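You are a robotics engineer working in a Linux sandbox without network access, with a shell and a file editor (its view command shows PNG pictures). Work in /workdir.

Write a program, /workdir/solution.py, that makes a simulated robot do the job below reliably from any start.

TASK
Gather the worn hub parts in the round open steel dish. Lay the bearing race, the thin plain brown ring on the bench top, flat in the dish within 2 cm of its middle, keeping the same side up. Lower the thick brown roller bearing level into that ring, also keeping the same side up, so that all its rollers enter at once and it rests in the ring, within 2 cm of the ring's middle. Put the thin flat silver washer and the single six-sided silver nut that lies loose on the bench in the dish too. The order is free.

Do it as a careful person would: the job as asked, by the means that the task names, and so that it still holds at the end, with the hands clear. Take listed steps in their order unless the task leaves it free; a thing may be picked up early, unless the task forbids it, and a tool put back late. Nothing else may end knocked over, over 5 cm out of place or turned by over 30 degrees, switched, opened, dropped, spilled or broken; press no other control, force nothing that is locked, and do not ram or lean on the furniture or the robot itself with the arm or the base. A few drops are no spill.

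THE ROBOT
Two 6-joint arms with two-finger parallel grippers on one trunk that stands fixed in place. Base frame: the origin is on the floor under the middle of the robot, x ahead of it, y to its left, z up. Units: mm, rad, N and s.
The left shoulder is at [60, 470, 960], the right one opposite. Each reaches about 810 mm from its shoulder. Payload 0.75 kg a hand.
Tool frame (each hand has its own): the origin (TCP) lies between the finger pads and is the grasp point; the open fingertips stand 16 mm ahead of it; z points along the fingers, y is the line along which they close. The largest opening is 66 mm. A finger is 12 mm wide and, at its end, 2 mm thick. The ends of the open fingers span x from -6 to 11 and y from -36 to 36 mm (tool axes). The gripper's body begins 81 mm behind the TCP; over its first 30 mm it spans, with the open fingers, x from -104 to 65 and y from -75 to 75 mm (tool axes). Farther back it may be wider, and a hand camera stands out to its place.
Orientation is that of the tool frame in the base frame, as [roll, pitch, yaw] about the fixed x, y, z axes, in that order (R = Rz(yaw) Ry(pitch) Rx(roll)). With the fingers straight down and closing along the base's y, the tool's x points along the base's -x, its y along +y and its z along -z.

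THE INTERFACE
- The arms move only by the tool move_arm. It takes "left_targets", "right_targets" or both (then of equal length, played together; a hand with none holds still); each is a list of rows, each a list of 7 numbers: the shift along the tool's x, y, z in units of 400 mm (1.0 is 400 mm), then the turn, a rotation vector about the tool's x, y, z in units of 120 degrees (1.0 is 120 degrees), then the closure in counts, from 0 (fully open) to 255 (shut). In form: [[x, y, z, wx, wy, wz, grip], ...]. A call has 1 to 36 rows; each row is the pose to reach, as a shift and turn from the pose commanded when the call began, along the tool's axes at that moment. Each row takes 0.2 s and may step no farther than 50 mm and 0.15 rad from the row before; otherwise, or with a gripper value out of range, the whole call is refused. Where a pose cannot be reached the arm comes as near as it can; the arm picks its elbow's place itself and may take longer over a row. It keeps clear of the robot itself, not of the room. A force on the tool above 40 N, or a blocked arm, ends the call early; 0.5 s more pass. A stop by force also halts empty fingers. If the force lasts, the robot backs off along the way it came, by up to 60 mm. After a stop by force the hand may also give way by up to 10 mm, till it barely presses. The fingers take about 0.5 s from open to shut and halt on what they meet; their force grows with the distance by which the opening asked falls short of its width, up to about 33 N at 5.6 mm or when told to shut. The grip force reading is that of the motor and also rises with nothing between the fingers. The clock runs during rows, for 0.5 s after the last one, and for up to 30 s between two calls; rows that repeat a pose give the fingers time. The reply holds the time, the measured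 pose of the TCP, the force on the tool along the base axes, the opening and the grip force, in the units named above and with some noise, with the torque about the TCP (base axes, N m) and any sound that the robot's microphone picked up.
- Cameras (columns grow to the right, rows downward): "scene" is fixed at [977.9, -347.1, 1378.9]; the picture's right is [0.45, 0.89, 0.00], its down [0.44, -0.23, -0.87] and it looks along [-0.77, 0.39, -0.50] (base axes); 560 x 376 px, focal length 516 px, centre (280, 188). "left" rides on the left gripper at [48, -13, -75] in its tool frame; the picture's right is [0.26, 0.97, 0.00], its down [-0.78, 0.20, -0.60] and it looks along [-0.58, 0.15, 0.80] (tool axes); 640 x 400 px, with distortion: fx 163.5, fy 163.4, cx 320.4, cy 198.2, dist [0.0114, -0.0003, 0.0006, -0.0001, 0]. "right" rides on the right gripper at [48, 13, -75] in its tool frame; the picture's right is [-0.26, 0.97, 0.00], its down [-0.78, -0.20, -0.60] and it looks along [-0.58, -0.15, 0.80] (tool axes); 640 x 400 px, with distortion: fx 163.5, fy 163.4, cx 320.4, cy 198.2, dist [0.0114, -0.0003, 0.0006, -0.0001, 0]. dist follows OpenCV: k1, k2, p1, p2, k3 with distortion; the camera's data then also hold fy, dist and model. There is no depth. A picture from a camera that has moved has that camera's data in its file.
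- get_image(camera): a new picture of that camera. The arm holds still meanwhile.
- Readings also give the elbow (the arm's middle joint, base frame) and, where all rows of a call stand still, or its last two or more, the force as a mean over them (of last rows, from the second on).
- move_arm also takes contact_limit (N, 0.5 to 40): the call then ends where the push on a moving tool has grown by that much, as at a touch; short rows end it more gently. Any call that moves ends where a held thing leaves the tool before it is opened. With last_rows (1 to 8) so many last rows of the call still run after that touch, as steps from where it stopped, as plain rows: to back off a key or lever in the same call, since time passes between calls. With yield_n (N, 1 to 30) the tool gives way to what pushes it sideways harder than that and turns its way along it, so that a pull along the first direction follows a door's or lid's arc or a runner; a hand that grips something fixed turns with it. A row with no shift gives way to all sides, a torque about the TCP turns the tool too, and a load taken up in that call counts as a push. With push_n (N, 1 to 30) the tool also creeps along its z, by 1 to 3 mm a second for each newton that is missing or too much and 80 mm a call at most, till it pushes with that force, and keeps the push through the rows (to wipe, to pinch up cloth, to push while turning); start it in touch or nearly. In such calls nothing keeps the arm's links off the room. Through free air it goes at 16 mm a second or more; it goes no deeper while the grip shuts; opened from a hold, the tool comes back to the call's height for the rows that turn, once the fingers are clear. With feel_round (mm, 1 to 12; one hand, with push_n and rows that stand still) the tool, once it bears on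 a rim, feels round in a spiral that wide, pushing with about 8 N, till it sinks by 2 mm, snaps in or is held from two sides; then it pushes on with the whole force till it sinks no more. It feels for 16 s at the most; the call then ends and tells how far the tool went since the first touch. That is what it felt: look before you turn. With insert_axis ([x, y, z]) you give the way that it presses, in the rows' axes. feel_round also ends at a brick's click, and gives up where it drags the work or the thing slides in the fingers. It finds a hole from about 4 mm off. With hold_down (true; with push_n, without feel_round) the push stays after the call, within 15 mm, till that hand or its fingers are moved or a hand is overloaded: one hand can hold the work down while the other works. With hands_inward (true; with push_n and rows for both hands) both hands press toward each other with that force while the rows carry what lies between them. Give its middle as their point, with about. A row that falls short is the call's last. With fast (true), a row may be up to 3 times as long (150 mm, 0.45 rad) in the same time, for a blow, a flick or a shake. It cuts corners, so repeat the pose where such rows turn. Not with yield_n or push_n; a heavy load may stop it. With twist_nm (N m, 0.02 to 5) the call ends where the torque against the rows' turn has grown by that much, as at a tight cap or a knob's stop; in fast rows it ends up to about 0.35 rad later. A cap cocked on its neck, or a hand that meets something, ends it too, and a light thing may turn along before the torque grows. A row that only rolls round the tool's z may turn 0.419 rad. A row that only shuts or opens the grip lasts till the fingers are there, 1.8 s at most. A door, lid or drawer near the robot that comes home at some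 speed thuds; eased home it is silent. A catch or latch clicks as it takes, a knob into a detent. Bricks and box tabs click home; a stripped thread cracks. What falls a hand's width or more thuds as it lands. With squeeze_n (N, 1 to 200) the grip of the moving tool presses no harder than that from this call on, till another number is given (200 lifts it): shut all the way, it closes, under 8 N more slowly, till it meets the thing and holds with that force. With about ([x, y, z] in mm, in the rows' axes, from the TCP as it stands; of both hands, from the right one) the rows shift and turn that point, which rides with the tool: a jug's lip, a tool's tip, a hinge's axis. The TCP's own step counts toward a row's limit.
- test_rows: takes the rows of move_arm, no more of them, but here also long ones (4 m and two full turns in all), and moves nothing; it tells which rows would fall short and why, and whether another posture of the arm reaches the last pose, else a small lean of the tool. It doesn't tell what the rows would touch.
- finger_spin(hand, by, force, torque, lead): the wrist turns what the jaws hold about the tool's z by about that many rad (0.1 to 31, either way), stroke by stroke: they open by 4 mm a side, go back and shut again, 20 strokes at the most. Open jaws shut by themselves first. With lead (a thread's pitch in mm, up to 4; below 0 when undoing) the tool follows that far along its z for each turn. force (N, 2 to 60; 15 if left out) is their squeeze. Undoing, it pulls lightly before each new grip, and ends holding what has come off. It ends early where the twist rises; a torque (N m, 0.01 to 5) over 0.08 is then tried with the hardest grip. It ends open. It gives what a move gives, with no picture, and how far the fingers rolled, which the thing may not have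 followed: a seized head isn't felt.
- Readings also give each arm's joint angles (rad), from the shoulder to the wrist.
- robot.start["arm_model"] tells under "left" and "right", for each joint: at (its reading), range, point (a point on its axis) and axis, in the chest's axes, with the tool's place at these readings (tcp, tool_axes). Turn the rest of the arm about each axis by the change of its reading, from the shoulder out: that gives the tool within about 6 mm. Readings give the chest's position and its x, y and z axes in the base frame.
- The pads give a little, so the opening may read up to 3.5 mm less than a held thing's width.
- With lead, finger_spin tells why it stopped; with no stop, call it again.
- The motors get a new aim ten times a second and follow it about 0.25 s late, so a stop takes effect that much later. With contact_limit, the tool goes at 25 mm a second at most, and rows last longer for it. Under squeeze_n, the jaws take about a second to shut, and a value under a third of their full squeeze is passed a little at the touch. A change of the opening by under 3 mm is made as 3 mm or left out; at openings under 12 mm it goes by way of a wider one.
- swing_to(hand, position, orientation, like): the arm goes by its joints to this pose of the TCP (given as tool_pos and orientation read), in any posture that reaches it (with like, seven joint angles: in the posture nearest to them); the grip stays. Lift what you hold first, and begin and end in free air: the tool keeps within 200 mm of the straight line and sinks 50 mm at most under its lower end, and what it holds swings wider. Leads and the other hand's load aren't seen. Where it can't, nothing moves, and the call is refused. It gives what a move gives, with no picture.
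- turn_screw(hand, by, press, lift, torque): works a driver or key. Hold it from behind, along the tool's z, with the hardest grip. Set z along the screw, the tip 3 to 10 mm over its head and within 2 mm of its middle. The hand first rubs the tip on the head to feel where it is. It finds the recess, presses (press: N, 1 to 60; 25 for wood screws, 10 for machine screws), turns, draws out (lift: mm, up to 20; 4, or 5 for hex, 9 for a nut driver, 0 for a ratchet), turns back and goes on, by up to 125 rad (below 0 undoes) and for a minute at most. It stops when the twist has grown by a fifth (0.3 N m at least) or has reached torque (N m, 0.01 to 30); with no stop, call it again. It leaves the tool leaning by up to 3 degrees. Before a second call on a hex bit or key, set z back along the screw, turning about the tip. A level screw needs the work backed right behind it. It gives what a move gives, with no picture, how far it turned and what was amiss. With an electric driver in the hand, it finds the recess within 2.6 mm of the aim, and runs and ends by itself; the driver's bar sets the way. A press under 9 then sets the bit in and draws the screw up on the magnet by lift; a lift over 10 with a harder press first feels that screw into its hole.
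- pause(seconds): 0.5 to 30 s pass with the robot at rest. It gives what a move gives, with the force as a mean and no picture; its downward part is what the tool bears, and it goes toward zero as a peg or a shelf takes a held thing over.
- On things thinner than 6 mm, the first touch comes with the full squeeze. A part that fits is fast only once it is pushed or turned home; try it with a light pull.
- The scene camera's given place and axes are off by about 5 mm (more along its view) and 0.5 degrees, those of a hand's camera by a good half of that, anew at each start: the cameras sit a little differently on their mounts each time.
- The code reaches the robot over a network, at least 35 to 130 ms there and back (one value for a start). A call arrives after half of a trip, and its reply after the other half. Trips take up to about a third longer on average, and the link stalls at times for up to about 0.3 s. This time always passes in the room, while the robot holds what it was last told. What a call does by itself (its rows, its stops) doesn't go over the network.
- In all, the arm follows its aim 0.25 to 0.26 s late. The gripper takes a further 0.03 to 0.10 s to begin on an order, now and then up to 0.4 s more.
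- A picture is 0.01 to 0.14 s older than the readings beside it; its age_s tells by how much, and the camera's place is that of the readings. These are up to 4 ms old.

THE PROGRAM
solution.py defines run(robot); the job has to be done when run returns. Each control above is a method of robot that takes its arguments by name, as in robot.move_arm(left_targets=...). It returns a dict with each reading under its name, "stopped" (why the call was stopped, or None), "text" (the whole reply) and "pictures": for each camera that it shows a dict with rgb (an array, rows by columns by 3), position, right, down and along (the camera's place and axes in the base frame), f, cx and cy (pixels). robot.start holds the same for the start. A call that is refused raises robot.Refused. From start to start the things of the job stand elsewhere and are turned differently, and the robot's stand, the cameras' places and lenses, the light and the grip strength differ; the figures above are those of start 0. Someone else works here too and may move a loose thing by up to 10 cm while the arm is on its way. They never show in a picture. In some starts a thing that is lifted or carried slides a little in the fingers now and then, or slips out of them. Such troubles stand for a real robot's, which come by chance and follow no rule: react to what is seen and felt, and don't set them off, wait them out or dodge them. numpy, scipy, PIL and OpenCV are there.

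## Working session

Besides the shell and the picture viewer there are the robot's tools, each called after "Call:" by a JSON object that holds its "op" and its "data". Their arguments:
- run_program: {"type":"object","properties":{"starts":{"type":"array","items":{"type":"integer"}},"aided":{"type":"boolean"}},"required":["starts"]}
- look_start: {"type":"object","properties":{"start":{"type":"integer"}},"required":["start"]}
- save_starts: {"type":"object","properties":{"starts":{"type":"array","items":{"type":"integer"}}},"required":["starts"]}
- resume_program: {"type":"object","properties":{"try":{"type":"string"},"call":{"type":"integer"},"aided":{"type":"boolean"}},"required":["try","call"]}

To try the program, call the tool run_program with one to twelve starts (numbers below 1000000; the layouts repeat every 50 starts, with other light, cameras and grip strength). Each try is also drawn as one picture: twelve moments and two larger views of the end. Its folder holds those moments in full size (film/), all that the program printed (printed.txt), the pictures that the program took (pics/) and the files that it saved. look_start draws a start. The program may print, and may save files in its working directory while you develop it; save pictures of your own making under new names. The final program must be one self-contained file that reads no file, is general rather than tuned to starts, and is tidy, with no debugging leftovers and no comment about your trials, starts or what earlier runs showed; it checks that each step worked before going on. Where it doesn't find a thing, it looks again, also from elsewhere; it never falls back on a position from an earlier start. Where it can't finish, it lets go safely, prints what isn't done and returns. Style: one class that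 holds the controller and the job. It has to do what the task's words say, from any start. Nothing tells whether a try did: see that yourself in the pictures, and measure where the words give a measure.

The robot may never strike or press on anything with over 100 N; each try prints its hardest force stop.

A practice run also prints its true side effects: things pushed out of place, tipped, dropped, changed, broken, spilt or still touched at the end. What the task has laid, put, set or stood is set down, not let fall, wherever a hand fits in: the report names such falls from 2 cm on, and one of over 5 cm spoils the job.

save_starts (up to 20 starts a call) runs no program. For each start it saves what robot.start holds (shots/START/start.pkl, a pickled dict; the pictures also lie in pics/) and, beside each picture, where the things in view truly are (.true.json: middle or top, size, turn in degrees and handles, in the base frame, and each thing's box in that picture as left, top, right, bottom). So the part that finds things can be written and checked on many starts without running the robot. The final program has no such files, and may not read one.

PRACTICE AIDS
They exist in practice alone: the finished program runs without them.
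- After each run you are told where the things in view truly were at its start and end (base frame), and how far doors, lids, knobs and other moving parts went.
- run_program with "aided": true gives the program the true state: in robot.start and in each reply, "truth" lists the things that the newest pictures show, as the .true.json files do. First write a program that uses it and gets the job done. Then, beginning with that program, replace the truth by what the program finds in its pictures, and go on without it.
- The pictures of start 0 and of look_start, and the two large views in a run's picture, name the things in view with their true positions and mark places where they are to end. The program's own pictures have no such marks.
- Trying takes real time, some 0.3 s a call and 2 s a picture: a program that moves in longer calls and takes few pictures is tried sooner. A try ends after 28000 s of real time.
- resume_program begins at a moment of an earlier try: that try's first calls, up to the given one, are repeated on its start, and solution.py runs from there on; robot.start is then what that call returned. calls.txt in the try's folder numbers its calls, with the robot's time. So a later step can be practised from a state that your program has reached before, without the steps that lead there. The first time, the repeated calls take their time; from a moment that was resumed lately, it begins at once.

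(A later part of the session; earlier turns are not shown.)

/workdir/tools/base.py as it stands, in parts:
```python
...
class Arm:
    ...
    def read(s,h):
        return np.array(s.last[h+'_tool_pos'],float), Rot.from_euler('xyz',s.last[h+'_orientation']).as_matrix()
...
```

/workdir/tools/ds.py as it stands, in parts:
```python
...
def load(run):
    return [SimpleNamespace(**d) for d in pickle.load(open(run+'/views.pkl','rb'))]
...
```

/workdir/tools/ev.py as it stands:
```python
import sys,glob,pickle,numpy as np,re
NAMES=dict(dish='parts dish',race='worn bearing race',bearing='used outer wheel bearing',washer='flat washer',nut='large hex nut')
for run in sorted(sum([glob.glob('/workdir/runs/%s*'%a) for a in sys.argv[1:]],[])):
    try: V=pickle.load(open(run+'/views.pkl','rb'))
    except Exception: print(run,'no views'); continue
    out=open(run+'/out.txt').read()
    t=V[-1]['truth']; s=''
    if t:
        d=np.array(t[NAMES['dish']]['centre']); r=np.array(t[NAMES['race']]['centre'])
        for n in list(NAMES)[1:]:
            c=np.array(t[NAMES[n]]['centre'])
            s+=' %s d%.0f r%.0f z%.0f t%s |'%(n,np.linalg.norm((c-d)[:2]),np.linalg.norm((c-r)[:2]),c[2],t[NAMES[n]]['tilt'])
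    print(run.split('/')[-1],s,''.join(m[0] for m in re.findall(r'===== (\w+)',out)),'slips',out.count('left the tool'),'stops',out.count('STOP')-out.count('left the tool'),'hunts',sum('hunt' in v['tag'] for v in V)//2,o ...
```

```bash
cd /workdir && cat tools/lg.sh; cat tools/sm.sh; ls runs | wc -l; grep -n "closed" runs/0[12][0-9]_start*/out.txt runs/03*_start*/out.txt | wc -l; python3 - <<'E'
import glob,re
rows=[]
for f in sorted(glob.glob('runs/0[1-3][0-9]_start*/out.txt')):
    cur=None
    L=open(f).read().splitlines()
    for i,l in enumerate(L):
        m=re.search(r'===== (\w+)',l)
        if m: cur=m.group(1)
        if 'closed' in l and cur=='washer':
            print(f.split('/')[1], l.strip(), '|', L[i-1].strip()[:140] if 'SOUND' not in L[i-1] else L[i-1].strip()+L[i-2].strip()[:140])
E
```

```text
#!/bin/bash
# lg.sh RUN : compact log, finds of the current target only
awk '/=====/{cur=$2} /look/{next} /find/{ if($2!=cur && !($3>10 && $4>0.5)) next } {print}' /workdir/runs/$1/out.txt | sed 's/ \[\[.*//; s/  */ /g' | tail -n +9
#!/bin/bash
python3 tools/ev.py $1; for d in runs/$1_*; do echo == $d; grep -E "INJECT|HUNT|plan|closed|STOP" $d/out.txt | awk '/INJECT/{f=1} f' | sed 's/array//; s/  */ /g' | cut -c1-110 | head -${2:-24}; done
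110
472
010_start0 closed 0.00 26.00 [-3.3  3.3  1.6] | 22 t51 r to [385.6  15.1 912.9] err [-1.3 -0.2  4.1] [-0.1 -0.2  0.5] el 1.00 F [ 8  9 17] w 40.0 0.0 [[15, 18], [2, 12]]
010_start0 closed 24.00 32.90 [ 3.9  0.1 -0.1] | 36 t84 l to [383.1  24.7 912.3] err [0.5 0.1 3.7] [-0.1  0.2  0.1] el 1.07 F [  8 -14  16] w 39.8 0.0 [[9, 20], [8, 18]]
010_start10 closed 24.50 32.90 [ 4.  -1.2 -0.1] | 22 t49 r to [332.3 -21.3 912.3] err [-0.7  0.6  4. ] [ 0.   0.3 -0.3] el 1.21 F [ 4  7 18] w 39.8 0.0 [[17, 26], [-1, 11]]
010_start3 closed 24.10 29.00 [ 3.4 -0.1  0.4] | 28 t63 r to [ 339.4 -109.8  912.3] err [2.1 0.6 4.4] [ 0.3 -0.3 -0.3] el 1.61 F [ 0  0 12] w 40.0 0.2 [[12, 21], [6, 16]]
010_start4 closed 24.40 21.50 [ 0.5 -2.7  0.8] | 23 t50 l to [388.  112.  912.3] err [0.6 0.7 4.7] [-0.1 -0.2  0. ] el 1.46 F [ 6 -4 19] w 39.8 0.1 [[12, 24], [-1, 13]]
010_start6 closed 24.20 32.50 [-1.1  1.5  0.6] | 22 t48 r to [321.3 -73.6 912.3] err [-0.2  0.5  4.7] [ 0.4 -0.2  0.2] el 1.52 F [ 5  6 17] w 39.8 0.1 [[18, 25], [-5, 10]]
010_start9 closed 24.10 27.90 [-1.6  2.2  0.4] | 23 t54 r to [269.7 -92.9 912.3] err [0.1 1.4 4.6] [ 0.3 -0.1  0.5] el 1.71 F [-2 -6 10] w 39.9 0.1 [[10, 21], [3, 14]]
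010_start9 closed 24.10 28.40 [-0.3  1.3  0.2] | 40 t92 r to [ 438.9 -145.4  926.3] err [0.3 0.7 4.4] [ 0.5 -0.5  0.3] el 1.36 F [ 7  8 15] w 39.7 0.0 [[15, 24], [-1, 14]]
011_start0 closed 24.10 33.20 [2.  1.8 0.5] | 24 t53 r to [385.6  15.1 912.9] err [0.8 0.1 4.5] [ 0.4 -0.1 -0. ] el 0.99 F [ 8 12 18] w 40.0 0.1 [[14, 19], [2, 13]]
011_start4 closed 24.10 21.40 [1.7 0.8 0.6] | 22 t48 l to [388.  112.  912.3] err [-0.9 -0.6  4.4] [-0.4 -0.   0.3] el 1.46 F [ 3 -6 17] w 39.5 0.0 [[12, 22], [2, 13]]
011_start6 closed 24.20 32.50 [-1.6  1.1  0.6] | 22 t48 r to [321.3 -73.6 912.3] err [-0.4  0.2  4.6] [ 0.4 -0.1  0.1] el 1.53 F [ 4  6 16] w 39.8 0.1 [[17, 24], [-2, 11]]
011_start7 closed 24.00 32.60 [ 0.3 -0.1  0.8] | 22 t52 r to [ 288.6 -109.3  912.3] err [ 0.7 -1.   4.5] [ 0.2 -0.1 -0.3] el 1.73 F [ 4  3 18] w 40.1 0.8 [[16, 24], [-1, 11]]
011_start9 closed 24.10 27.60 [-0.4  1.6  0.5] | 22 t50 r to [269.7 -92.9 912.3] err [0.4 0.2 4.5] [ 0.3 -0.2  0.2] el 1.72 F [-2 -1 13] w 39.9 0.1 [[9, 24], [2, 15]]
012_start0 closed 24.10 33.10 [ 1.6 -1.   0.7] | 23 t41 r to [385.6  15.1 912.9] err [-0.2  0.5  4.6] [ 0.6  0.  -0. ] el 1.00 F [ 9 15 16] w 40.0 0.1 [[16, 20], [2, 11]]
012_start11 closed 24.10 21.00 [ 1.  -1.2  0.5] | 24 t42 l to [355.9 -12.2 912.9] err [ 0.2 -0.4  4.7] [-0.3 -0.3 -0. ] el 1.13 F [ 5 -8 17] w 39.9 0.1 [[13, 22], [-1, 15]]
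012_start12 closed 23.90 33.10 [ 0.6  0.1 -0. ] | 22 t42 r to [341.2 -83.  912.3] err [-0.   0.5  3.6] [ 0.2 -0.2  0. ] el 1.47 F [ 1  2 10] w 40.3 0.4 [[12, 24], [3, 12]]
012_start13 closed 24.20 24.30 [0.5 0.6 2.5] | 34 t58 r to [274.5  32.4 912.3] err [0.3 1.2 6.4] [ 0.8 -0.3 -0.1] el 1.11 F [ 6 16 17] w 40.0 0.0 [[15, 27], [2, 18]]
012_start5 closed 24.10 28.40 [-0.8 -0.   1.3] | 24 t41 r to [315.1  88.5 913.3] err [-0.7 -0.   5.3] [ 0.4 -0.1  0.2] el 1.00 F [4 8 2] w 40.1 1.0 [[12, 24], [-3, 17]]
012_start8 closed 24.10 29.50 [ 0.1 -0.9 -0.2] | 24 t42 l to [269.2 131.4 912.3] err [ 0.1 -0.6  3.7] [-0.3 -0.2  0.1] el 1.88 F [ 4 -6 15] w 40.0 0.1 [[15, 23], [0, 11]]
013_start14 closed 24.10 32.70 [-0.1  1.6  0.7] | 23 t47 r to [318.2 -62.2 912.3] err [0.5 0.3 4.8] [ 0.3 -0.2  0.2] el 1.46 F [ 7  7 17] w 39.8 0.0 [[14, 23], [-1, 19]]
013_start14 closed 23.70 32.70 [ 2.2 -0.5  1.4] | 41 t81 r to [488.6 -15.4 927.4] err [1.4 0.1 5.1] [ 0.7 -0.3 -0.2] el 1.13 F [ 0  1 10] w 40.0 0.1 [[16, 27], [4, 16]]
013_start14 closed 23.90 32.90 [ 3.6 -0.6  1.3] | 85 t156 r to [520.8 -51.6 927.4] err [1.7 0.5 5.2] [ 0.4 -0.4 -0.2] el 1.04 F [ 8  8 12] w 40.0 0.1 [[16, 32], [3, 19]]
013_start14 closed 23.90 32.90 [1.  2.7 1.3] | 102 t184 r to [527.5 -16.3 927.4] err [0.1 1.1 5.5] [ 0.1 -0.2  0.2] el 0.97 F [ 1  2 10] w 40.0 0.4 [[15, 30], [7, 21]]
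013_start14 closed 23.90 33.40 [0.2 1.7 1.2] | 119 t212 r to [526.2 -16.3 927.4] err [0.3 1.4 5.2] [ 0.2 -0.4  0.1] el 0.98 F [ 5  5 10] w 40.0 0.0 [[16, 32], [7, 22]]
013_start14 closed 23.90 33.00 [1.9 1.3 1.5] | 136 t240 r to [525.6 -16.5 927.4] err [0.8 1.8 5.1] [ 0.6 -0.6  0.3] el 0.99 F [12 13 12] w 39.9 0.1 [[17, 31], [3, 23]]
013_start14 closed 23.90 32.70 [1.6 0.4 1.2] | 153 t268 r to [525.3 -18.4 927.4] err [1.1 0.6 5.2] [ 0.3 -0.4  0.1] el 1.00 F [ 9  9 13] w 40.0 0.1 [[17, 33], [4, 24]]
013_start14 closed 23.90 32.90 [1.5 0.1 1.2] | 171 t296 r to [525.6 -17.7 927.4] err [1.1 0.  5.3] [ 0.2 -0.3 -0. ] el 0.99 F [ 6  5 10] w 39.9 0.1 [[16, 33], [6, 23]]
013_start14 closed 23.90 32.60 [1.1 0.7 1.3] | 188 t323 r to [526.1 -16.4 927.4] err [0.7 0.8 5.3] [ 0.2 -0.3  0. ] el 0.98 F [ 5  4 10] w 39.9 0.1 [[16, 34], [5, 21]]
013_start14 closed 23.90 32.70 [1.3 1.7 1. ] | 206 t353 r to [525.8 -17.4 927.4] err [1.1 1.7 5. ] [ 0.4 -0.4  0.3] el 0.98 F [ 9  9 11] w 39.9 0.1 [[17, 31], [7, 23]]
013_start14 closed 23.90 32.90 [2.3 0.5 1.3] | 223 t381 r to [524.7 -17.3 927.4] err [1.4 1.  5.1] [ 0.3 -0.4  0.1] el 0.99 F [11 11 14] w 40.0 0.0 [[16, 32], [6, 26]]
013_start15 closed 24.10 25.30 [0.7 0.5 0.3] | 22 t42 r to [263.8 -14.2 912.3] err [-0.6  0.4  4.2] [ 0.1 -0.1 -0.4] el 1.35 F [ 4 10 18] w 39.9 0.1 [[13, 26], [0, 14]]
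013_start15 closed 24.10 25.10 [0.6 0.1 0.2] | 40 t74 r to [491.4 -91.5 926.9] err [0.3 0.4 4.2] [ 0.2 -0.1 -0.1] el 0.96 F [23 20  6] w 39.9 0.1 [[17, 36], [-1, 19]]
013_start15 closed 24.10 25.40 [-0.5 -0.7  0.5] | 77 t133 r to [497.7 -93.9 926.9] err [ 0.5 -0.2  4.3] [ 0.5 -0.3 -0.2] el 0.94 F [24 19  6] w 39.9 0.3 [[17, 34], [0, 19]]
013_start15 closed 24.10 24.90 [1.1 1.5 0.4] | 94 t158 r to [497.9 -96.9 927.3] err [0.6 1.2 4.4] [ 0.3 -0.2  0.2] el 1.13 F [ 4  4 10] w 40.1 0.4 [[18, 37], [0, 18]]
013_start15 closed 24.10 25.10 [-1.1  2.7  0.5] | 111 t182 r to [498.4 -97.  927.3] err [0.4 0.7 4.4] [ 0.3 -0.4 -0.3] el 1.13 F [ 6  4 13] w 40.1 0.2 [[16, 39], [0, 14]]
013_start15 closed 24.10 25.20 [0.9 0.9 0.5] | 128 t207 r to [498.1 -95.5 927.3] err [0.6 0.5 4.5] [ 0.2 -0.2 -0.1] el 1.12 F [11  9 16] w 40.1 0.0 [[20, 40], [-4, 12]]
013_start15 closed 23.90 24.80 [-1.1  3.   0.4] | 145 t232 r to [498.3 -96.3 927.3] err [0.6 0.8 4.4] [ 0.3 -0.5  0.2] el 1.13 F [12  8 15] w 40.1 0.6 [[18, 41], [3, 10]]
013_start15 closed 24.10 25.10 [2.2 2.6 0.4] | 162 t257 r to [498.8 -97.  927.3] err [1.2 1.3 4.6] [ 0.2 -0.1  0. ] el 1.11 F [ 8  7 14] w 39.9 0.0 [[16, 37], [1, 19]]
013_start15 closed 24.10 25.00 [-0.   3.2  0.9] | 179 t283 r to [498.8 -95.6 927.3] err [1.4 1.3 4.6] [ 0.4 -0.4  0.2] el 1.11 F [13 10 16] w 40.1 0.0 [[16, 34], [4, 19]]
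013_start15 closed 24.10 25.40 [0.4 2.5 0.4] | 196 t308 r to [498.4 -96.4 927.3] err [0.9 1.5 4.3] [ 0.2 -0.4  0.1] el 1.12 F [ 6  5 12] w 40.1 0.1 [[16, 35], [6, 23]]
013_start15 closed 24.10 25.10 [1.  1.1 0.8] | 212 t335 r to [492.5 -90.  926.9] err [1.1 0.3 4.3] [ 0.3 -0.3 -0. ] el 0.95 F [13 10 18] w 40.1 0.5 [[20, 38], [11, 24]]
013_start15 closed 24.10 25.10 [1.9 1.3 0.6] | 232 t363 r to [496.5 -95.5 927.3] err [1.2 1.3 4.5] [ 0.5 -0.2 -0.1] el 1.13 F [12  9 17] w 39.9 0.2 [[22, 39], [7, 39]]
013_start16 closed 24.20 32.10 [ 0.  -0.  -0.4] | 23 t45 l to [402.8 172.9 912.3] err [-0.4 -0.9  4. ] [-0.3 -0.2  0.2] el 1.61 F [ 2  0 12] w 40.0 0.1 [[3, 20], [-1, 14]]
013_start16 closed 24.00 31.80 [ 0.4 -2.5  0.4] | 42 t78 l to [545.9  20.7 927.4] err [ 0.7 -1.5  4.5] [-0.2 -0.3 -0.2] el 0.87 F [1 0 8] w 39.8 0.1 [[6, 21], [2, 12]]
013_start16 closed 24.00 32.60 [-0.   0.   0.8] | 86 t140 l to [552.5  19.6 927.1] err [1.2 0.4 4.9] [-0.3 -0.2  0.2] el 1.00 F [ 19 -14   0] w 40.0 0.2 [[4, 21], [-2, 14]]
013_start16 closed 24.00 32.00 [ 1.6 -0.1  0.6] | 109 t169 l to [550.3  21.  927.1] err [ 1.1 -0.6  4.6] [-0.3 -0.3 -0.1] el 1.02 F [ 4 -5 11] w 39.8 0.1 [[4, 24], [1, 10]]
013_start16 closed 24.00 31.80 [2.1 0.5 0.1] | 131 t197 l to [548.7  20.2 927.1] err [ 0.  -0.6  4.6] [-0.6 -0.2 -0. ] el 1.03 F [ 1 -2 10] w 40.0 0.1 [[3, 24], [3, 12]]
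013_start16 closed 24.00 32.50 [ 1.4 -0.4  0.9] | 151 t223 l to [555.2  19.3 927.1] err [ 1.  -1.2  4.4] [-0.4 -0.4 -0.2] el 0.98 F [ 13 -10  12] w 40.0 0.4 [[4, 23], [-1, 14]]
013_start16 closed 24.00 31.90 [ 2.2 -2.   0.5] | 170 t247 l to [555.   21.2 927.1] err [ 1.  -1.9  4.7] [-0.4 -0.5 -0.1] el 0.99 F [ 9 -6 10] w 40.0 0.0 [[5, 21], [4, 15]]
013_start16 closed 24.00 31.90 [ 0.4 -1.   0.8] | 190 t274 l to [554.2  22.2 927.1] err [ 0.7 -0.3  5. ] [-0.2 -0.4  0. ] el 1.01 F [-4  5  6] w 40.0 0.4 [[9, 21], [3, 11]]
013_start16 closed 24.00 31.70 [ 0.3 -2.1  0.8] | 210 t300 l to [553.1  17.  927.1] err [ 0.1 -1.9  4.8] [-0.2 -0.4 -0.4] el 0.98 F [ 6 -5  9] w 40.0 0.0 [[6, 20], [3, 13]]
013_start16 closed 24.00 32.30 [ 0.5 -1.1  0.5] | 228 t325 l to [553.4  18.3 927.1] err [0.9 0.1 4.7] [-0.1 -0.3 -0.1] el 0.99 F [-9  9  4] w 39.6 0.0 [[5, 21], [4, 12]]
013_start16 closed 24.00 31.80 [ 1.1 -1.4 -0.3] | 247 t350 l to [554.1  20.3 927.1] err [ 1.3 -1.   3.7] [-0.3 -0.6  0.1] el 1.00 F [ 8 -7  9] w 39.8 0.0 [[6, 21], [0, 10]]
013_start16 closed 24.00 32.40 [ 1.8 -0.4  0.4] | 265 t375 l to [554.   19.9 927.1] err [ 1.2 -1.2  4.1] [-0.5 -0.6 -0.3] el 1.00 F [ 9 -7 11] w 40.0 0.1 [[5, 20], [0, 12]]
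013_start17 closed 0.00 26.00 [2.2 1.1 1.7] | 26 t47 r to [312.7  69.9 913.3] err [ 1.1 -0.   4.2] [-0.  -0.1 -0.1] el 1.05 F [ 5 12 16] w 39.9 0.0 [[12, 23], [4, 17]]
015_start18 closed 24.10 28.30 [ 1.4  0.3 -0.8] | 22 t44 r to [297.7 -34.  912.3] err [-0.5  0.   3.5] [-0.1  0.1 -0. ] el 1.37 F [ 0  0 12] w 39.9 0.1 [[13, 23], [5, 19]]
015_start19 closed 24.20 26.20 [ 1.5 -0.   1.5] | 29 t55 r to [324.6 -26.1 912.3] err [ 0.6 -0.2  5.5] [ 0.2 -0.1 -0.6] el 1.28 F [ 4  6 18] w 39.9 0.1 [[12, 30], [3, 19]]
015_start20 closed 24.20 30.20 [1.5 1.5 0.7] | 22 t40 r to [ 270.6 -194.6  912.3] err [-0.1  0.4  4.5] [0.2 0.1 0.1] el 2.04 F [ 1  0 19] w 40.0 0.0 [[12, 24], [3, 18]]
015_start21 closed 24.10 32.20 [0.2 1.  0.2] | 23 t41 r to [312.4 -52.5 912.3] err [0.6 0.9 4.1] [ 0.3 -0.2 -0.2] el 1.45 F [ 7 12 15] w 39.9 0.1 [[13, 22], [-1, 17]]
015_start22 closed 24.60 28.90 [ 1.6  0.1 -0.6] | 22 t42 r to [ 315.  -147.8  912.3] err [-0.3  0.2  3.4] [-0.   0.2 -0.2] el 1.80 F [-3 -2 12] w 40.0 0.1 [[11, 23], [3, 18]]
015_start23 closed 24.10 32.80 [1.  2.3 0. ] | 25 t43 r to [297.3  32.9 912.3] err [0.5 2.  4. ] [ 0.5 -0.3  0. ] el 1.02 F [ 8 17 14] w 39.9 0.0 [[13, 24], [9, 19]]
016_start0 closed 24.50 33.10 [-3.4  3.5  0.4] | 25 t44 r to [387.   17.  912.9] err [ 0.6 -0.9  4.5] [-0.1 -0.3  0.3] el 0.97 F [11 12 16] w 39.8 0.1 [[17, 20], [-1, 11]]
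016_start0 closed 23.60 33.00 [1.  1.2 0.5] | 72 t138 r to [563.2  10.8 927.1] err [0.2 1.9 4.4] [ 0.4 -0.3  0.4] el 0.74 F [22 24  6] w 40.0 0.1 [[15, 19], [-2, 19]]
016_start0 closed 24.30 32.60 [1.  1.4 0.8] | 90 t166 r to [563.3  -2.6 927.1] err [0.9 1.4 4.7] [ 0.5 -0.9  0.3] el 0.76 F [16 17 12] w 40.0 0.1 [[15, 23], [9, 20]]
016_start0 closed 24.00 33.50 [1.  0.3 0.8] | 136 t259 r to [555.7   4.3 927.1] err [ 1.1 -0.2  4.8] [ 0.2 -0.2 -0.1] el 0.85 F [15 12 13] w 40.0 0.1 [[20, 26], [-3, 13]]
016_start0 closed 24.00 33.20 [2.  0.  0.9] | 160 t290 r to [567.7  -0.7 927.1] err [ 1.2 -0.2  4.8] [ 0.3 -0.2 -0.1] el 0.80 F [21 20  6] w 39.8 0.0 [[20, 26], [0, 19]]
016_start0 closed 0.00 26.20 [-0.3  2.1  0.8] | 208 t384 r to [569.1   5.  926.1] err [0.5 2.  4.9] [ 0.3 -0.6  0.4] el 0.95 F [16 18 11] w 40.0 0.0 [[16, 24], [-1, 19]]
016_start0 closed 24.00 33.40 [ 0.  -1.4  0.9] | 226 t413 r to [494.2  -7.5 927.4] err [-0.3 -0.4  4.8] [ 0.3 -0.7  0. ] el 0.74 F [16 23 15] w 40.0 0.0 [[23, 28], [0, 20]]
016_start24 closed 24.10 33.00 [1.5 0.8 0.5] | 22 t40 l to [358.6 182.3 912.3] err [1.1 1.2 4.4] [-0.3 -0.3  0.1] el 1.83 F [ 4 -2 20] w 39.9 0.0 [[7, 24], [3, 17]]
016_start25 closed 24.10 33.40 [-0.8 -1.3 -0.4] | 22 t40 l to [382.5 141.6 912.3] err [0.3 0.4 3.9] [-0.3 -0.2  0.3] el 1.61 F [ 3  0 13] w 40.0 0.1 [[10, 24], [2, 14]]
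016_start26 closed 23.90 32.30 [-1.9  2.7  1. ] | 23 t44 r to [309.1 -86.8 912.3] err [ 0.5 -1.5  4.9] [0.  0.  0.2] el 1.60 F [ 2 -1 18] w 39.8 0.0 [[12, 21], [4, 12]]
016_start27 closed 24.20 33.10 [ 1.8 -0.3 -0.3] | 25 t42 r to [283.3 -38.1 912.3] err [0.6 0.4 3.7] [ 0.2 -0.  -0.1] el 1.43 F [ -6 -14   5] w 40.0 0.0 [[12, 23], [2, 11]]
016_start28 closed 24.80 21.10 [ 0.9 -1.   0. ] | 28 t49 l to [304.5 195.1 912.3] err [0.4 0.5 4. ] [-0.2 -0.2  0.2] el 2.01 F [ 1  0 19] w 40.0 0.0 [[12, 25], [0, 18]]
016_start29 closed 24.50 33.00 [1.2 1.5 0.8] | 23 t42 r to [310.5 -37.  912.3] err [-0.8  0.5  4.7] [ 0.1  0.1 -0.1] el 1.40 F [ 3  4 15] w 40.0 0.1 [[15, 25], [0, 14]]
016_start4 closed 24.40 21.00 [-0.1 -3.1  0.9] | 23 t40 l to [390.1 109.6 912.3] err [1.3 0.7 4.8] [-0.  -0.4 -0.6] el 1.44 F [ 6 -3 18] w 39.5 0.0 [[13, 22], [1, 13]]
017_start16 closed 24.20 32.10 [ 0.4 -1.2 -0.4] | 22 t43 l to [405.2 170.9 912.3] err [ 0.3 -1.3  3.6] [-0.2 -0.1 -0.4] el 1.59 F [ 2 -2 13] w 40.0 0.2 [[0, 21], [4, 15]]
017_start17 closed 24.10 33.10 [2.7 0.3 0.3] | 26 t46 r to [313.7  72.  913.3] err [2.  0.8 4.4] [ 0.3 -0.1 -0.1] el 1.03 F [ 9 21  5] w 40.0 0.1 [[12, 22], [4, 13]]
017_start25 closed 24.40 32.80 [-2.1 -2.4 -0.4] | 24 t42 l to [382.6 141.5 912.3] err [0.5 0.1 3.7] [ 0.1 -0.1 -0.1] el 1.60 F [ 5 -5 16] w 40.0 0.1 [[9, 23], [3, 16]]
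017_start4 closed 24.10 21.40 [ 0.1 -2.3  0.9] | 22 t40 l to [390.1 109.6 912.3] err [-0.9 -0.1  4.6] [ 0.   0.1 -0.2] el 1.44 F [ 4 -2 17] w 39.8 0.0 [[13, 22], [1, 13]]
018_start50 closed 24.70 22.50 [ 2.4 -0.1  0.4] | 24 t41 r to [386.9  17.2 912.9] err [0.3 0.4 4.5] [ 0.4 -0.1 -0. ] el 0.96 F [14 18  9] w 40.3 0.4 [[15, 20], [2, 17]]
018_start54 closed 24.30 28.80 [-0.4 -2.7  0.9] | 24 t41 l to [390.9 107.4 912.3] err [-0.2 -1.1  5. ] [-0.2 -0.2 -0.3] el 1.44 F [ 7 -4 19] w 39.9 0.0 [[10, 23], [0, 18]]
018_start55 closed 24.10 33.20 [-0.1  1.9  0.4] | 39 t75 r to [279.5  14.  912.3] err [-0.2 -0.3  4.2] [-0.2  0.  -0.1] el 1.21 F [ 5 10 12] w 39.8 0.0 [[18, 20], [2, 13]]
018_start59 closed 24.10 26.10 [0.9 1.6 0.8] | 23 t41 r to [273.  -88.9 912.3] err [0.7 0.1 5. ] [ 0.1 -0.  -0.3] el 1.71 F [ 2 -2 17] w 40.2 0.3 [[13, 23], [1, 17]]
018_start65 closed 24.00 32.70 [ 2.7 -0.5  0.2] | 22 t43 r to [263.8 -10.1 912.3] err [-0.5 -0.   4.2] [ 0.2  0.1 -0.1] el 1.34 F [ 3 11 18] w 39.8 0.0 [[12, 25], [-2, 19]]
018_start70 closed 24.20 32.40 [ 0.4  2.6 -0.4] | 22 t41 r to [ 270.4 -190.4  912.3] err [0.1 0.4 3.5] [-0.1  0.   0.6] el 2.04 F [ 1  0 19] w 39.8 0.0 [[11, 24], [-1, 13]]
018_start70 closed 24.20 31.90 [ 0.1  1.6 -0.4] | 38 t69 r to [ 355.7 -170.5  912.3] err [-0.1  1.   3.9] [ 0.2 -0.3  0.4] el 1.75 F [ 3  4 17] w 39.6 0.0 [[13, 27], [1, 15]]
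018_start74 closed 24.20 33.80 [-0.2 -2.8  1.1] | 30 t50 l to [360.6 271.3 912.3] err [ 0.9 -0.8  5.2] [ 0.  -0.3  0.1] el 2.04 F [ 5  0 22] w 39.7 0.0 [[8, 25], [2, 19]]
018_start76 closed 24.00 27.30 [ 3.8 -0.8 -0.4] | 23 t41 r to [311.5 -84.4 912.3] err [-0.4  0.9  3.5] [ 0.3 -0.1 -0.3] el 1.60 F [ 4  6 18] w 40.2 0.6 [[12, 24], [0, 18]]
019_start0 closed 24.50 33.00 [-1.7  2.9  0.2] | 22 t43 r to [386.9  16.9 912.9] err [-0.7  0.3  4. ] [ 0.2 -0.3  0.3] el 0.98 F [ 9 12 17] w 40.0 0.2 [[17, 19], [-1, 9]]
019_start27 closed 24.20 32.80 [2.4 0.2 0. ] | 23 t42 r to [283.2 -38.2 912.3] err [ 0.9 -0.5  3.8] [ 0.2 -0.1 -0.4] el 1.44 F [ 0 -1 11] w 40.0 0.2 [[13, 23], [2, 12]]
019_start50 closed 24.70 23.40 [ 3.3 -0.7  0.7] | 24 t44 r to [386.9  17.3 912.9] err [0.1 0.5 4.6] [ 0.3 -0.2 -0.2] el 0.96 F [13 20  7] w 39.9 0.0 [[15, 21], [1, 15]]
019_start54 closed 24.00 29.00 [ 0.8 -2.   1.4] | 23 t44 l to [390.9 107.3 912.3] err [ 0.2 -0.   5.2] [-0.1  0.  -0.2] el 1.44 F [ 5 -5 20] w 39.9 0.1 [[11, 22], [-2, 15]]
019_start61 closed 24.20 22.90 [ 0.3 -0.6  1.3] | 22 t43 l to [357.2 -14.6 912.3] err [1.2 0.2 5.4] [-0.5 -0.5  0.3] el 0.92 F [ 6 -7 16] w 40.2 0.3 [[14, 21], [0, 11]]
019_start62 closed 24.10 33.00 [ 0.6  2.2 -0.2] | 22 t43 r to [339.7 -77.7 912.3] err [0.1 1.2 3.9] [ 0.3 -0.   0.2] el 1.45 F [ 4  6 17] w 39.8 0.0 [[14, 24], [1, 14]]
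019_start66 closed 24.00 33.20 [-0.2 -1.9  1.3] | 22 t46 l to [405.9 169.  912.3] err [-0.7 -0.8  5.2] [-0.2 -0.3 -0.3] el 1.59 F [ 4 -2 20] w 39.9 0.0 [[2, 24], [-2, 12]]
019_start75 closed 24.60 29.50 [-2.7 -2.8 -0.2] | 23 t47 l to [383.4 143.6 912.3] err [-0.1  0.   4. ] [-0.1 -0.3 -0.5] el 1.60 F [ 3 -2 16] w 39.7 0.1 [[3, 24], [1, 12]]
020_start50 closed 24.30 23.30 [ 1.6 -0.2  0. ] | 23 t42 l to [386.9  10.9 912.9] err [1.2 0.8 4.1] [-0.1 -0.2  0.1] el 1.15 F [ 8 -8 18] w 39.9 0.0 [[14, 24], [-4, 15]]
021_start0 closed 24.50 32.70 [0.7 1.  0.4] | 24 t45 r to [386.9  16.9 912.9] err [1.  0.7 4.4] [ 0.4 -0.2 -0.1] el 0.97 F [10 15 16] w 40.0 0.1 [[16, 19], [3, 15]]
021_start0 closed 24.00 33.20 [-0.4 -1.3  0.3] | 70 t103 l to [390.3  11.6 912.9] err [-0.1 -1.   4.3] [-0.1 -0.4 -0.1] el 1.14 F [ 11 -14   7] w 40.0 0.0 [[10, 20], [1, 14]]
021_start27 closed 24.20 32.70 [ 0.9  0.8 -0.4] | 23 t42 r to [283.4 -38.2 912.3] err [-1.1  0.8  3.8] [0.  0.1 0. ] el 1.43 F [ 3  8 16] w 40.0 0.0 [[14, 23], [-3, 11]]
021_start54 closed 24.30 28.90 [ 1.3 -0.9  1.3] | 26 t47 l to [391.  107.3 912.3] err [ 0.3 -0.6  5.2] [-0.5 -0.3 -0.1] el 1.44 F [  7 -10  19] w 39.9 0.0 [[10, 23], [-2, 17]]
021_start61 closed 24.20 22.10 [3.4 2.1 1.4] | 25 t45 l to [357.1 -14.6 912.3] err [-0.6 -0.2  5.4] [-0.5  0.   0. ] el 0.91 F [  6 -13  18] w 39.8 0.0 [[13, 23], [1, 10]]
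021_start62 closed 24.10 32.90 [-0.5  3.1 -0.3] | 22 t42 r to [339.8 -77.7 912.3] err [0.4 0.7 3.6] [ 0.2 -0.1  0.2] el 1.45 F [ 3  3 16] w 39.8 0.0 [[15, 24], [0, 13]]
021_start66 closed 24.00 32.40 [1.4 0.1 1.3] | 23 t47 l to [405.8 169.  912.3] err [0.4 0.2 5.3] [-0.2 -0.3 -0. ] el 1.59 F [ 5 -3 19] w 39.9 0.1 [[1, 25], [-2, 13]]
021_start66 closed 0.00 25.10 [ 1.5 -2.1  2.2] | 40 t78 l to [554.5  23.6 927.1] err [ 1.5 -2.4  6.1] [-0.6 -0.8 -0.1] el 1.02 F [ 13 -12  12] w 39.9 0.0 [[8, 24], [-3, 13]]
021_start75 closed 24.60 28.90 [-1.4 -1.8 -0.1] | 23 t47 l to [383.2 143.9 912.3] err [-0.4 -0.8  4. ] [-0.4 -0.2 -0.2] el 1.60 F [-5  6  6] w 40.0 0.0 [[4, 23], [1, 11]]
022_start104 closed 24.10 29.00 [2.7 1.8 0.9] | 22 t43 l to [388.7 106.4 912.3] err [-0.  -0.5  4.9] [-0.2 -0.   0.2] el 1.44 F [ 3 -6 18] w 40.0 0.0
023_start104 closed 24.10 28.80 [4.1 1.2 0.7] | 22 t46 l to [388.6 106.4 912.3] err [0.5 0.  4.8] [0.  0.1 0.3] el 1.44 F [ 3 -5 15] w 40.0 0.0
023_start109 closed 24.10 33.60 [1.1 2.  0.5] | 28 t56 r to [ 275.2 -160.7  912.3] err [1.2 0.2 4.6] [ 0.3 -0.3  0.2] el 1.95 F [ 4  2 19] w 40.0 0.2
023_start116 closed 24.00 33.60 [3.  2.4 0.8] | 22 t43 l to [404.1 171.2 912.3] err [ 0.2 -0.6  4.8] [0.  0.  0.1] el 1.58 F [ 3 -3 18] w 40.0 0.1
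024_start104 closed 24.10 28.90 [2.5 1.3 0.9] | 22 t44 l to [388.7 106.4 912.3] err [0.6 0.3 4.8] [-0.1 -0.2  0.1] el 1.44 F [ 6 -6 18] w 40.0 0.1
024_start105 closed 23.50 32.60 [5.3 0.1 1.2] | 25 t44 r to [316.3  88.3 913.3] err [1.5 1.5 5.2] [ 0.6  0.  -0.2] el 0.96 F [ 6 16 13] w 39.9 0.1
024_start109 closed 24.10 33.40 [ 1.7 -0.3  0.4] | 22 t44 r to [272.3 -91.1 912.3] err [0.2 0.1 4.2] [ 0.3 -0.1 -0.2] el 1.71 F [-2 -3 13] w 40.0 0.1
024_start109 closed 24.10 33.10 [0.4 0.3 0.2] | 39 t73 r to [ 387.1 -195.7  926.3] err [ 0.1 -0.5  4.1] [ 0.  -0.  -0.3] el 1.71 F [ 0 -1 15] w 40.0 0.1
024_start116 closed 24.20 33.10 [2.4 0.5 1. ] | 22 t42 l to [404.1 171.2 912.3] err [0.5 0.2 4.8] [ 0.1 -0.1  0.2] el 1.58 F [ 3 -1 18] w 40.2 0.3
024_start124 closed 24.10 28.10 [ 1.8 -0.2  0.4] | 22 t43 l to [357.2 181.9 912.3] err [0.7 0.1 4.3] [-0.   0.  -0.1] el 1.83 F [ 5 -5 20] w 40.0 0.1
025_start151 closed 24.00 33.30 [-0.1  0.5  0.3] | 30 t60 r to [418.8  62.6 913.4] err [-0.1  0.3  4.3] [ 0.3 -0.   0.1] el 0.92 F [ 2  4 10] w 40.0 0.1
025_start151 closed 0.00 25.30 [ 0.7  2.6 -0.1] | 49 t94 r to [ 544.9 -113.8  927.3] err [ 1.3 -0.3  3.8] [-0.1 -0.3 -0.1] el 1.01 F [13  8 16] w 39.8 0.1
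025_start151 closed 24.00 33.40 [-0.3  0.6 -0.1] | 64 t120 r to [ 500.8 -157.7  926.3] err [ 0.6 -0.4  3.6] [ 0.2 -0.1  0. ] el 1.09 F [11  6 16] w 39.8 0.0
025_start152 closed 24.00 32.60 [ 3.9 -1.   1.2] | 22 t43 r to [ 275.5 -152.4  912.3] err [-0.2  1.5  5.2] [ 0.5  0.2 -0.3] el 1.91 F [ 1  5 20] w 39.8 0.2
025_start152 closed 24.20 32.60 [2.4 0.2 1.3] | 41 t75 r to [ 370.1 -120.1  912.3] err [0.8 0.3 5.3] [ 0.3 -0.3 -0.4] el 1.55 F [-1 -1 15] w 40.1 0.0
025_start153 closed 24.80 33.10 [-0.2  0.6 -0.3] | 22 t44 r to [ 281.7 -127.3  912.3] err [ 0.3 -0.3  3.8] [ 0.1 -0.2 -0.3] el 1.82 F [ 4  2 16] w 40.0 0.1
025_start153 closed 24.00 33.10 [ 0.9  0.3 -0.3] | 41 t79 r to [ 452.5 -125.3  926.3] err [ 0.4 -0.2  3.6] [ 0.1 -0.2  0.1] el 1.21 F [ 8  8 14] w 40.0 0.0
025_start156 closed 24.80 31.00 [ 1.3 -0.8  0.9] | 28 t56 r to [ 384.4 -148.5  912.3] err [ 0.7 -0.1  4.8] [ 0.3 -0.4  0. ] el 1.61 F [ 1  1 15] w 40.4 1.0
025_start156 closed 24.00 31.10 [1.6 1.1 1.2] | 47 t90 r to [ 381.4 -178.1  912.9] err [-0.6  0.5  5. ] [ 0.1 -0.  -0. ] el 1.81 F [ 0 -1 18] w 39.3 0.1
025_start157 closed 24.80 33.00 [ 2.8 -0.2 -0.3] | 22 t44 r to [ 289.2 -108.3  912.3] err [-0.2  1.3  3.9] [ 0.1  0.  -0.2] el 1.72 F [ 3  6 18] w 40.0 0.0
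025_start157 closed 24.10 32.70 [ 2.8 -1.5  0.2] | 41 t77 r to [ 377.1 -117.   913.3] err [0.5 0.8 4.2] [ 0.3 -0.3  0.1] el 1.73 F [-3 -2 12] w 40.3 1.1
025_start158 closed 24.10 32.60 [ 3.3 -1.   1.4] | 22 t42 l to [270.7 129.8 912.3] err [ 0.8 -0.3  5.1] [-0.3 -0.   0.2] el 1.86 F [ 2 -5 20] w 39.9 0.2
025_start158 closed 24.10 33.10 [-0.3 -0.6  1.1] | 46 t83 l to [432.4 150.5 926.3] err [0.4 0.7 5.2] [-0.3 -0.3  0.5] el 1.41 F [ 4 -1 16] w 40.3 0.3
026_start151 closed 24.70 32.80 [ 0.6 -0.2 -0.5] | 28 t56 r to [ 427.1 -109.3  912.3] err [0.6 0.1 3.5] [ 0.2 -0.3  0. ] el 1.22 F [ 1  1 10] w 40.2 0.8
027_start151 closed 24.10 33.00 [-1.   2.4  0.1] | 22 t43 r to [387.9 -24.6 912.3] err [1.  1.  3.9] [ 0.2 -0.3  0.3] el 1.02 F [11 13 16] w 39.8 0.1
028_start151 closed 24.20 33.30 [ 0.1  1.8 -0.2] | 22 t46 r to [388.  -24.6 912.3] err [1.1 0.3 3.9] [ 0. -0. -0.] el 1.02 F [2 2 9] w 39.8 0.1
029_start152 closed 24.00 32.70 [1.7 0.8 1.4] | 23 t46 r to [ 275.5 -152.5  912.3] err [ 0.9 -0.7  5.4] [ 0.3 -0.5 -0.2] el 1.92 F [-1 -4 16] w 39.8 0.0
029_start153 closed 23.80 32.60 [ 0.3  1.3 -0.5] | 22 t47 r to [ 281.8 -127.3  912.3] err [-0.5 -0.3  3.7] [-0.   0.1 -0.4] el 1.81 F [ 1  0 16] w 40.0 0.1
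029_start156 closed 24.10 30.50 [ 3.5 -0.1  0.7] | 22 t47 r to [321.4 -70.9 912.3] err [ 1.1 -0.4  5. ] [ 0.   0.1 -0.1] el 1.50 F [ 6  5 18] w 40.0 0.0
029_start157 closed 24.80 33.10 [ 2.4 -0.5 -0.3] | 22 t46 r to [ 289.4 -108.4  912.3] err [-0.2  0.8  3.7] [ 0.2 -0.1 -0. ] el 1.72 F [ 4  6 17] w 40.0 0.0
030_start152 closed 24.00 32.80 [ 2.2 -0.5  1.5] | 28 t55 r to [ 279.4 -208.4  912.3] err [ 0.7 -0.6  5.7] [ 0.5 -0.4 -0.3] el 2.08 F [ 0  1 24] w 39.8 0.1
031_start160 closed 24.10 27.90 [3.3 0.  1.7] | 22 t47 r to [335.5 -18.8 912.3] err [0.5 0.6 5.3] [ 0.2 -0.2 -0.1] el 1.20 F [ 4  9 17] w 39.9 0.0
031_start160 closed 0.00 22.00 [ 2.5 -0.3  1.7] | SOUND 39 heard thud, thud38 t76 r to [343.3 -11.7 912.3] err [-0.3  0.5  5.7] [ 0.3 -0.2 -0.1] el 1.14 F [ 6 10 17] w 39.9 0.1
031_start161 closed 24.00 32.20 [-0.4 -0.3  0.5] | 23 t47 l to [356.9 -16.  912.3] err [-0.3 -0.5  4.5] [-0.4 -0.  -0. ] el 0.90 F [ 14 -22   6] w 39.9 0.0
031_start163 closed 24.20 33.20 [2.4 1.  1.1] | 22 t46 r to [309.7 -21.6 912.3] err [0.6 0.2 5.1] [ 0.2 -0.1 -0.2] el 1.32 F [ 5  9 16] w 39.8 0.1
031_start164 closed 24.60 31.00 [ 1.  -0.1 -0.4] | 28 t58 r to [387.8 -39.8 912.3] err [0.1 0.7 3.8] [ 0.2 -0.2 -0.1] el 1.08 F [10 13 14] w 40.0 0.8
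031_start167 closed 0.00 25.80 [-0.   1.6  1.5] | 23 t48 r to [312.1  75.2 913.3] err [ 0.7 -0.2  4.3] [ 0.3 -0.1 -0.5] el 1.05 F [ 5 14 16] w 40.0 0.1
031_start167 closed 24.00 32.80 [4.4 0.1 0.3] | 40 t88 r to [335.2  71.9 913.3] err [ 1.4 -0.1  4. ] [-0.1  0.1 -0.1] el 0.97 F [-1  0 11] w 40.0 0.1
031_start168 closed 24.00 29.40 [ 1.3 -0.7 -0.8] | 22 t46 r to [298.1 -35.6 912.3] err [ 0.3 -0.4  3.6] [ 0.2 -0.1 -0.1] el 1.38 F [-2 -4  8] w 40.0 0.0
```

```bash
cd /workdir && for r in 010_start0 013_start17 016_start0 021_start66 025_start151 031_start160 031_start167; do echo "== $r"; grep -n -B4 -A14 "closed 0.00" runs/$r/out.txt | grep -E "closed|HUNT|SOUND|plan| to " | sed 's/  */ /g; s/\[\[.*//' | cut -c1-150 | head -7; done; python3 - <<'E'
import json
d=json.load(open('/workdir/start0/pics/000_scene.true.json')) if __import__('os').path.exists('/workdir/start0/pics/000_scene.true.json') else None
print(d)
E
```

```text
== 010_start0
35- 21 t50 r to [385.6 15.1 920.9] err [-1. -0.4 -0.8] [-0.3 0.4 0.3] el 0.97 F [5 6 7] w 40.0 0.0 
36- 22 t51 r to [385.6 15.1 912.9] err [-1.3 -0.2 4.1] [-0.1 -0.2 0.5] el 1.00 F [ 8 9 17] w 40.0 0.0 
37: closed 0.00 26.00 [-3.3 3.3 1.6]
38- 25 t57 r to [ 375. -0.2 1025.5] err [ -0.6 0.2 -11.2] [-0.7 0.4 -0. ] el 0.82 F [ -3 -3 -10] w 40.0 0.0 
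40- plan washer 8.39 ('left', array([13., 45.]), '0.3 5.4')
41- 27 t64 r to [ 330. -400. 1100.] err [1.1 2.7 3.3] [-0.3 -0.4 0.1] el 1.75 F [11 4 7] w 66.0 0.0 
42- 28 t68 l to [ 377.8 23.1 1014.5] err [-3. 1.3 -3.4] [ 0.4 0.3 -0.6] el 1.00 F [-14 21 -9] w 66.0 0.1 
== 013_start17
27- 24 t45 r to [312.7 69.9 921.3] err [-0.7 -0.6 -2.3] [-0.2 -0. 0. ] el 1.05 F [3 6 6] w 40.0 0.1 
29- 26 t47 r to [312.7 69.9 913.3] err [ 1.1 -0. 4.2] [-0. -0.1 -0.1] el 1.05 F [ 5 12 16] w 39.9 0.0 
30: closed 0.00 26.00 [2.2 1.1 1.7]
31- SOUND 29 heard thud
32- 29 t54 r to [ 305.5 52.1 1025.4] err [-1. 1.1 -7.7] [-0.5 0.4 0.3] el 0.91 F [ 0 -1 -9] w 40.0 0.1 
33- 31 t60 r to [ 330. -400. 1100.] err [-0.3 1. 4.5] [-0.3 -0.6 -0.2] el 1.75 F [ 0 1 -9] w 66.0 0.0 
34- 32 t63 l to [ 290.6 96.1 1040. ] err [ 1.4 0.5 -0.8] [0. 0.2 0.4] el 1.38 F [-8 14 -7] w 66.0 0.0 
== 016_start0
354- 206 t382 r to [569.1 5. 934.1] err [ 0.2 -0.8 -3. ] [ 0. -0.1 0. ] el 0.95 F [9 9 8] w 40.0 0.0 
356- 208 t384 r to [569.1 5. 926.1] err [0.5 2. 4.9] [ 0.3 -0.6 0.4] el 0.95 F [16 18 11] w 40.0 0.0 
357: closed 0.00 26.20 [-0.3 2.1 0.8]
358- 211 t390 r to [ 525.9 -11.2 1018.8] err [-1.3 0.5 -5.1] [-0.3 0.4 0.3] el 1.11 F [17 19 0] w 40.0 0.0 
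359- 213 t394 r to [ 518.8 -70.1 1040. ] err [ 2.1 -3.2 -1.2] [-0.3 -0.4 -0.2] el 0.79 F [-25 -17 -11] w 66.0 0.0 
361- 215 t398 r to [ 493.1 -42.4 1040. ] err [0.1 1.4 0.4] [-0.2 0.2 -0.2] el 0.80 F [ -9 -12 -4] w 66.0 0.1 
366- HUNT washer [492.9 -7.9 914. ] 0 TRUE [494.0, -8.0, 915.0] 0 [914.0, 916.0]
== 021_start66
54- 39 t77 l to [554.5 23.6 935.1] err [-0.6 -1.4 -1.6] [-0. 0.5 0. ] el 1.00 F [ 3 -3 7] w 39.9 0.1 
55- 40 t78 l to [554.5 23.6 927.1] err [ 1.5 -2.4 6.1] [-0.6 -0.8 -0.1] el 1.02 F [ 13 -12 12] w 39.9 0.0 
56: closed 0.00 25.10 [ 1.5 -2.1 2.2]
57- 43 t84 l to [ 524.6 44.8 1029.1] err [ 4.2 5.3 -3.4] [0.6 0.2 0.7] el 1.08 F [ 20 -17 3] w 39.9 0.1 
58- 45 t87 l to [ 490.1 57. 1040. ] err [-0.5 1.7 0.7] [-0.2 -0.5 0.1] el 0.82 F [-18 20 -9] w 66.0 0.1 
60- 47 t92 l to [ 514.7 84.2 1040. ] err [-0.2 -0.7 -2. ] [0.3 0.2 0.2] el 0.78 F [-23 15 -10] w 66.0 0.0 
67- HUNT washer [496.5 84.3 914. ] 0 TRUE [494.0, 87.0, 915.0] 0 [914.0, 916.0]
== 025_start151
78- 48 t92 r to [ 544.9 -113.8 935.3] err [ 0.9 -0.8 -0.3] [-0.2 -0.1 -0.1] el 0.99 F [4 2 6] w 40.0 0.1
79- 49 t94 r to [ 544.9 -113.8 927.3] err [ 1.3 -0.3 3.8] [-0.1 -0.3 -0.1] el 1.01 F [13 8 16] w 39.8 0.1
80: closed 0.00 25.30 [ 0.7 2.6 -0.1]
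81- 52 t101 r to [ 528.3 -123.7 1037.6] err [ 0.5 -0.5 -1.1] [-0.3 -0. 0.1] el 0.82 F [-1 0 -9] w 40.0 0.0
82- 54 t104 r to [ 504.3 -160.4 1040. ] err [-0.2 -0.5 -1. ] [-0. 0.2 0.2] el 1.02 F [22 14 6] w 66.0 0.0
84- 56 t108 r to [ 488.3 -138.6 1040. ] err [ 0.4 -0.4 0.7] [-0.1 0.1 -0. ] el 1.01 F [-8 -6 -3] w 66.0 0.0
91- HUNT washer [ 496.8 -160.5 914. ] 0 TRUE [497.0, -159.0, 915.0] 0 [914.0, 916.0]
== 031_start160
59- 37 t75 r to [343.3 -11.7 920.3] err [-0.8 0.7 -1.4] [-0.3 0. 0.3] el 1.12 F [1 3 5] w 40.1 0.1
60- 38 t76 r to [343.3 -11.7 912.3] err [-0.3 0.5 5.7] [ 0.3 -0.2 -0.1] el 1.14 F [ 6 10 17] w 39.9 0.1
61- SOUND 39 heard thud, thud
62: closed 0.00 22.00 [ 2.5 -0.3 1.7]
63- 41 t83 r to [ 341.8 -17.9 1027.6] err [-0.2 1.4 -0.8] [0.1 0.2 0.3] el 0.84 F [-13 -20 -10] w 40.1 0.1
64- 43 t88 r to [ 324.2 -59.2 1040. ] err [-1.5 0.5 -2.8] [-0.2 0. 0. ] el 1.22 F [12 18 6] w 65.9 0.2
66- 45 t92 r to [ 309.4 -50.1 1040. ] err [ 0.4 -0.2 1.7] [ 0. -0.1 -0. ] el 1.21 F [ -7 -16 -8] w 65.9 0.1
== 031_start167
25- 21 t46 r to [312.1 75.2 921.3] err [-0.5 1.2 2.4] [0. 0.2 0.2] el 1.02 F [2 5 6] w 40.0 0.0
27- 23 t48 r to [312.1 75.2 913.3] err [ 0.7 -0.2 4.3] [ 0.3 -0.1 -0.5] el 1.05 F [ 5 14 16] w 40.0 0.1
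28: closed 0.00 25.80 [-0. 1.6 1.5]
29- 26 t54 r to [ 302.9 57.6 1025.4] err [ 1.7 -0.8 -2.3] [-0. -0.1 0. ] el 0.91 F [ -1 -1 -10] w 40.0 0.1
30- 28 t61 r to [ 330. -400. 1100.] err [-1.1 0.3 0. ] [-0.3 0. 0. ] el 1.76 F [ 0 2 -9] w 66.0 0.2
31- 29 t64 l to [ 289.6 98.9 1040. ] err [ 0.4 0.3 -1.1] [-0. -0.2 0. ] el 1.38 F [-10 14 -7] w 66.0 0.0
33- 31 t68 l to [ 295.9 102.9 1040. ] err [ 0.3 -0.6 0.6] [0.1 0.1 0.2] el 1.37 F [-8 11 -5] w 66.0 0.0
None
```

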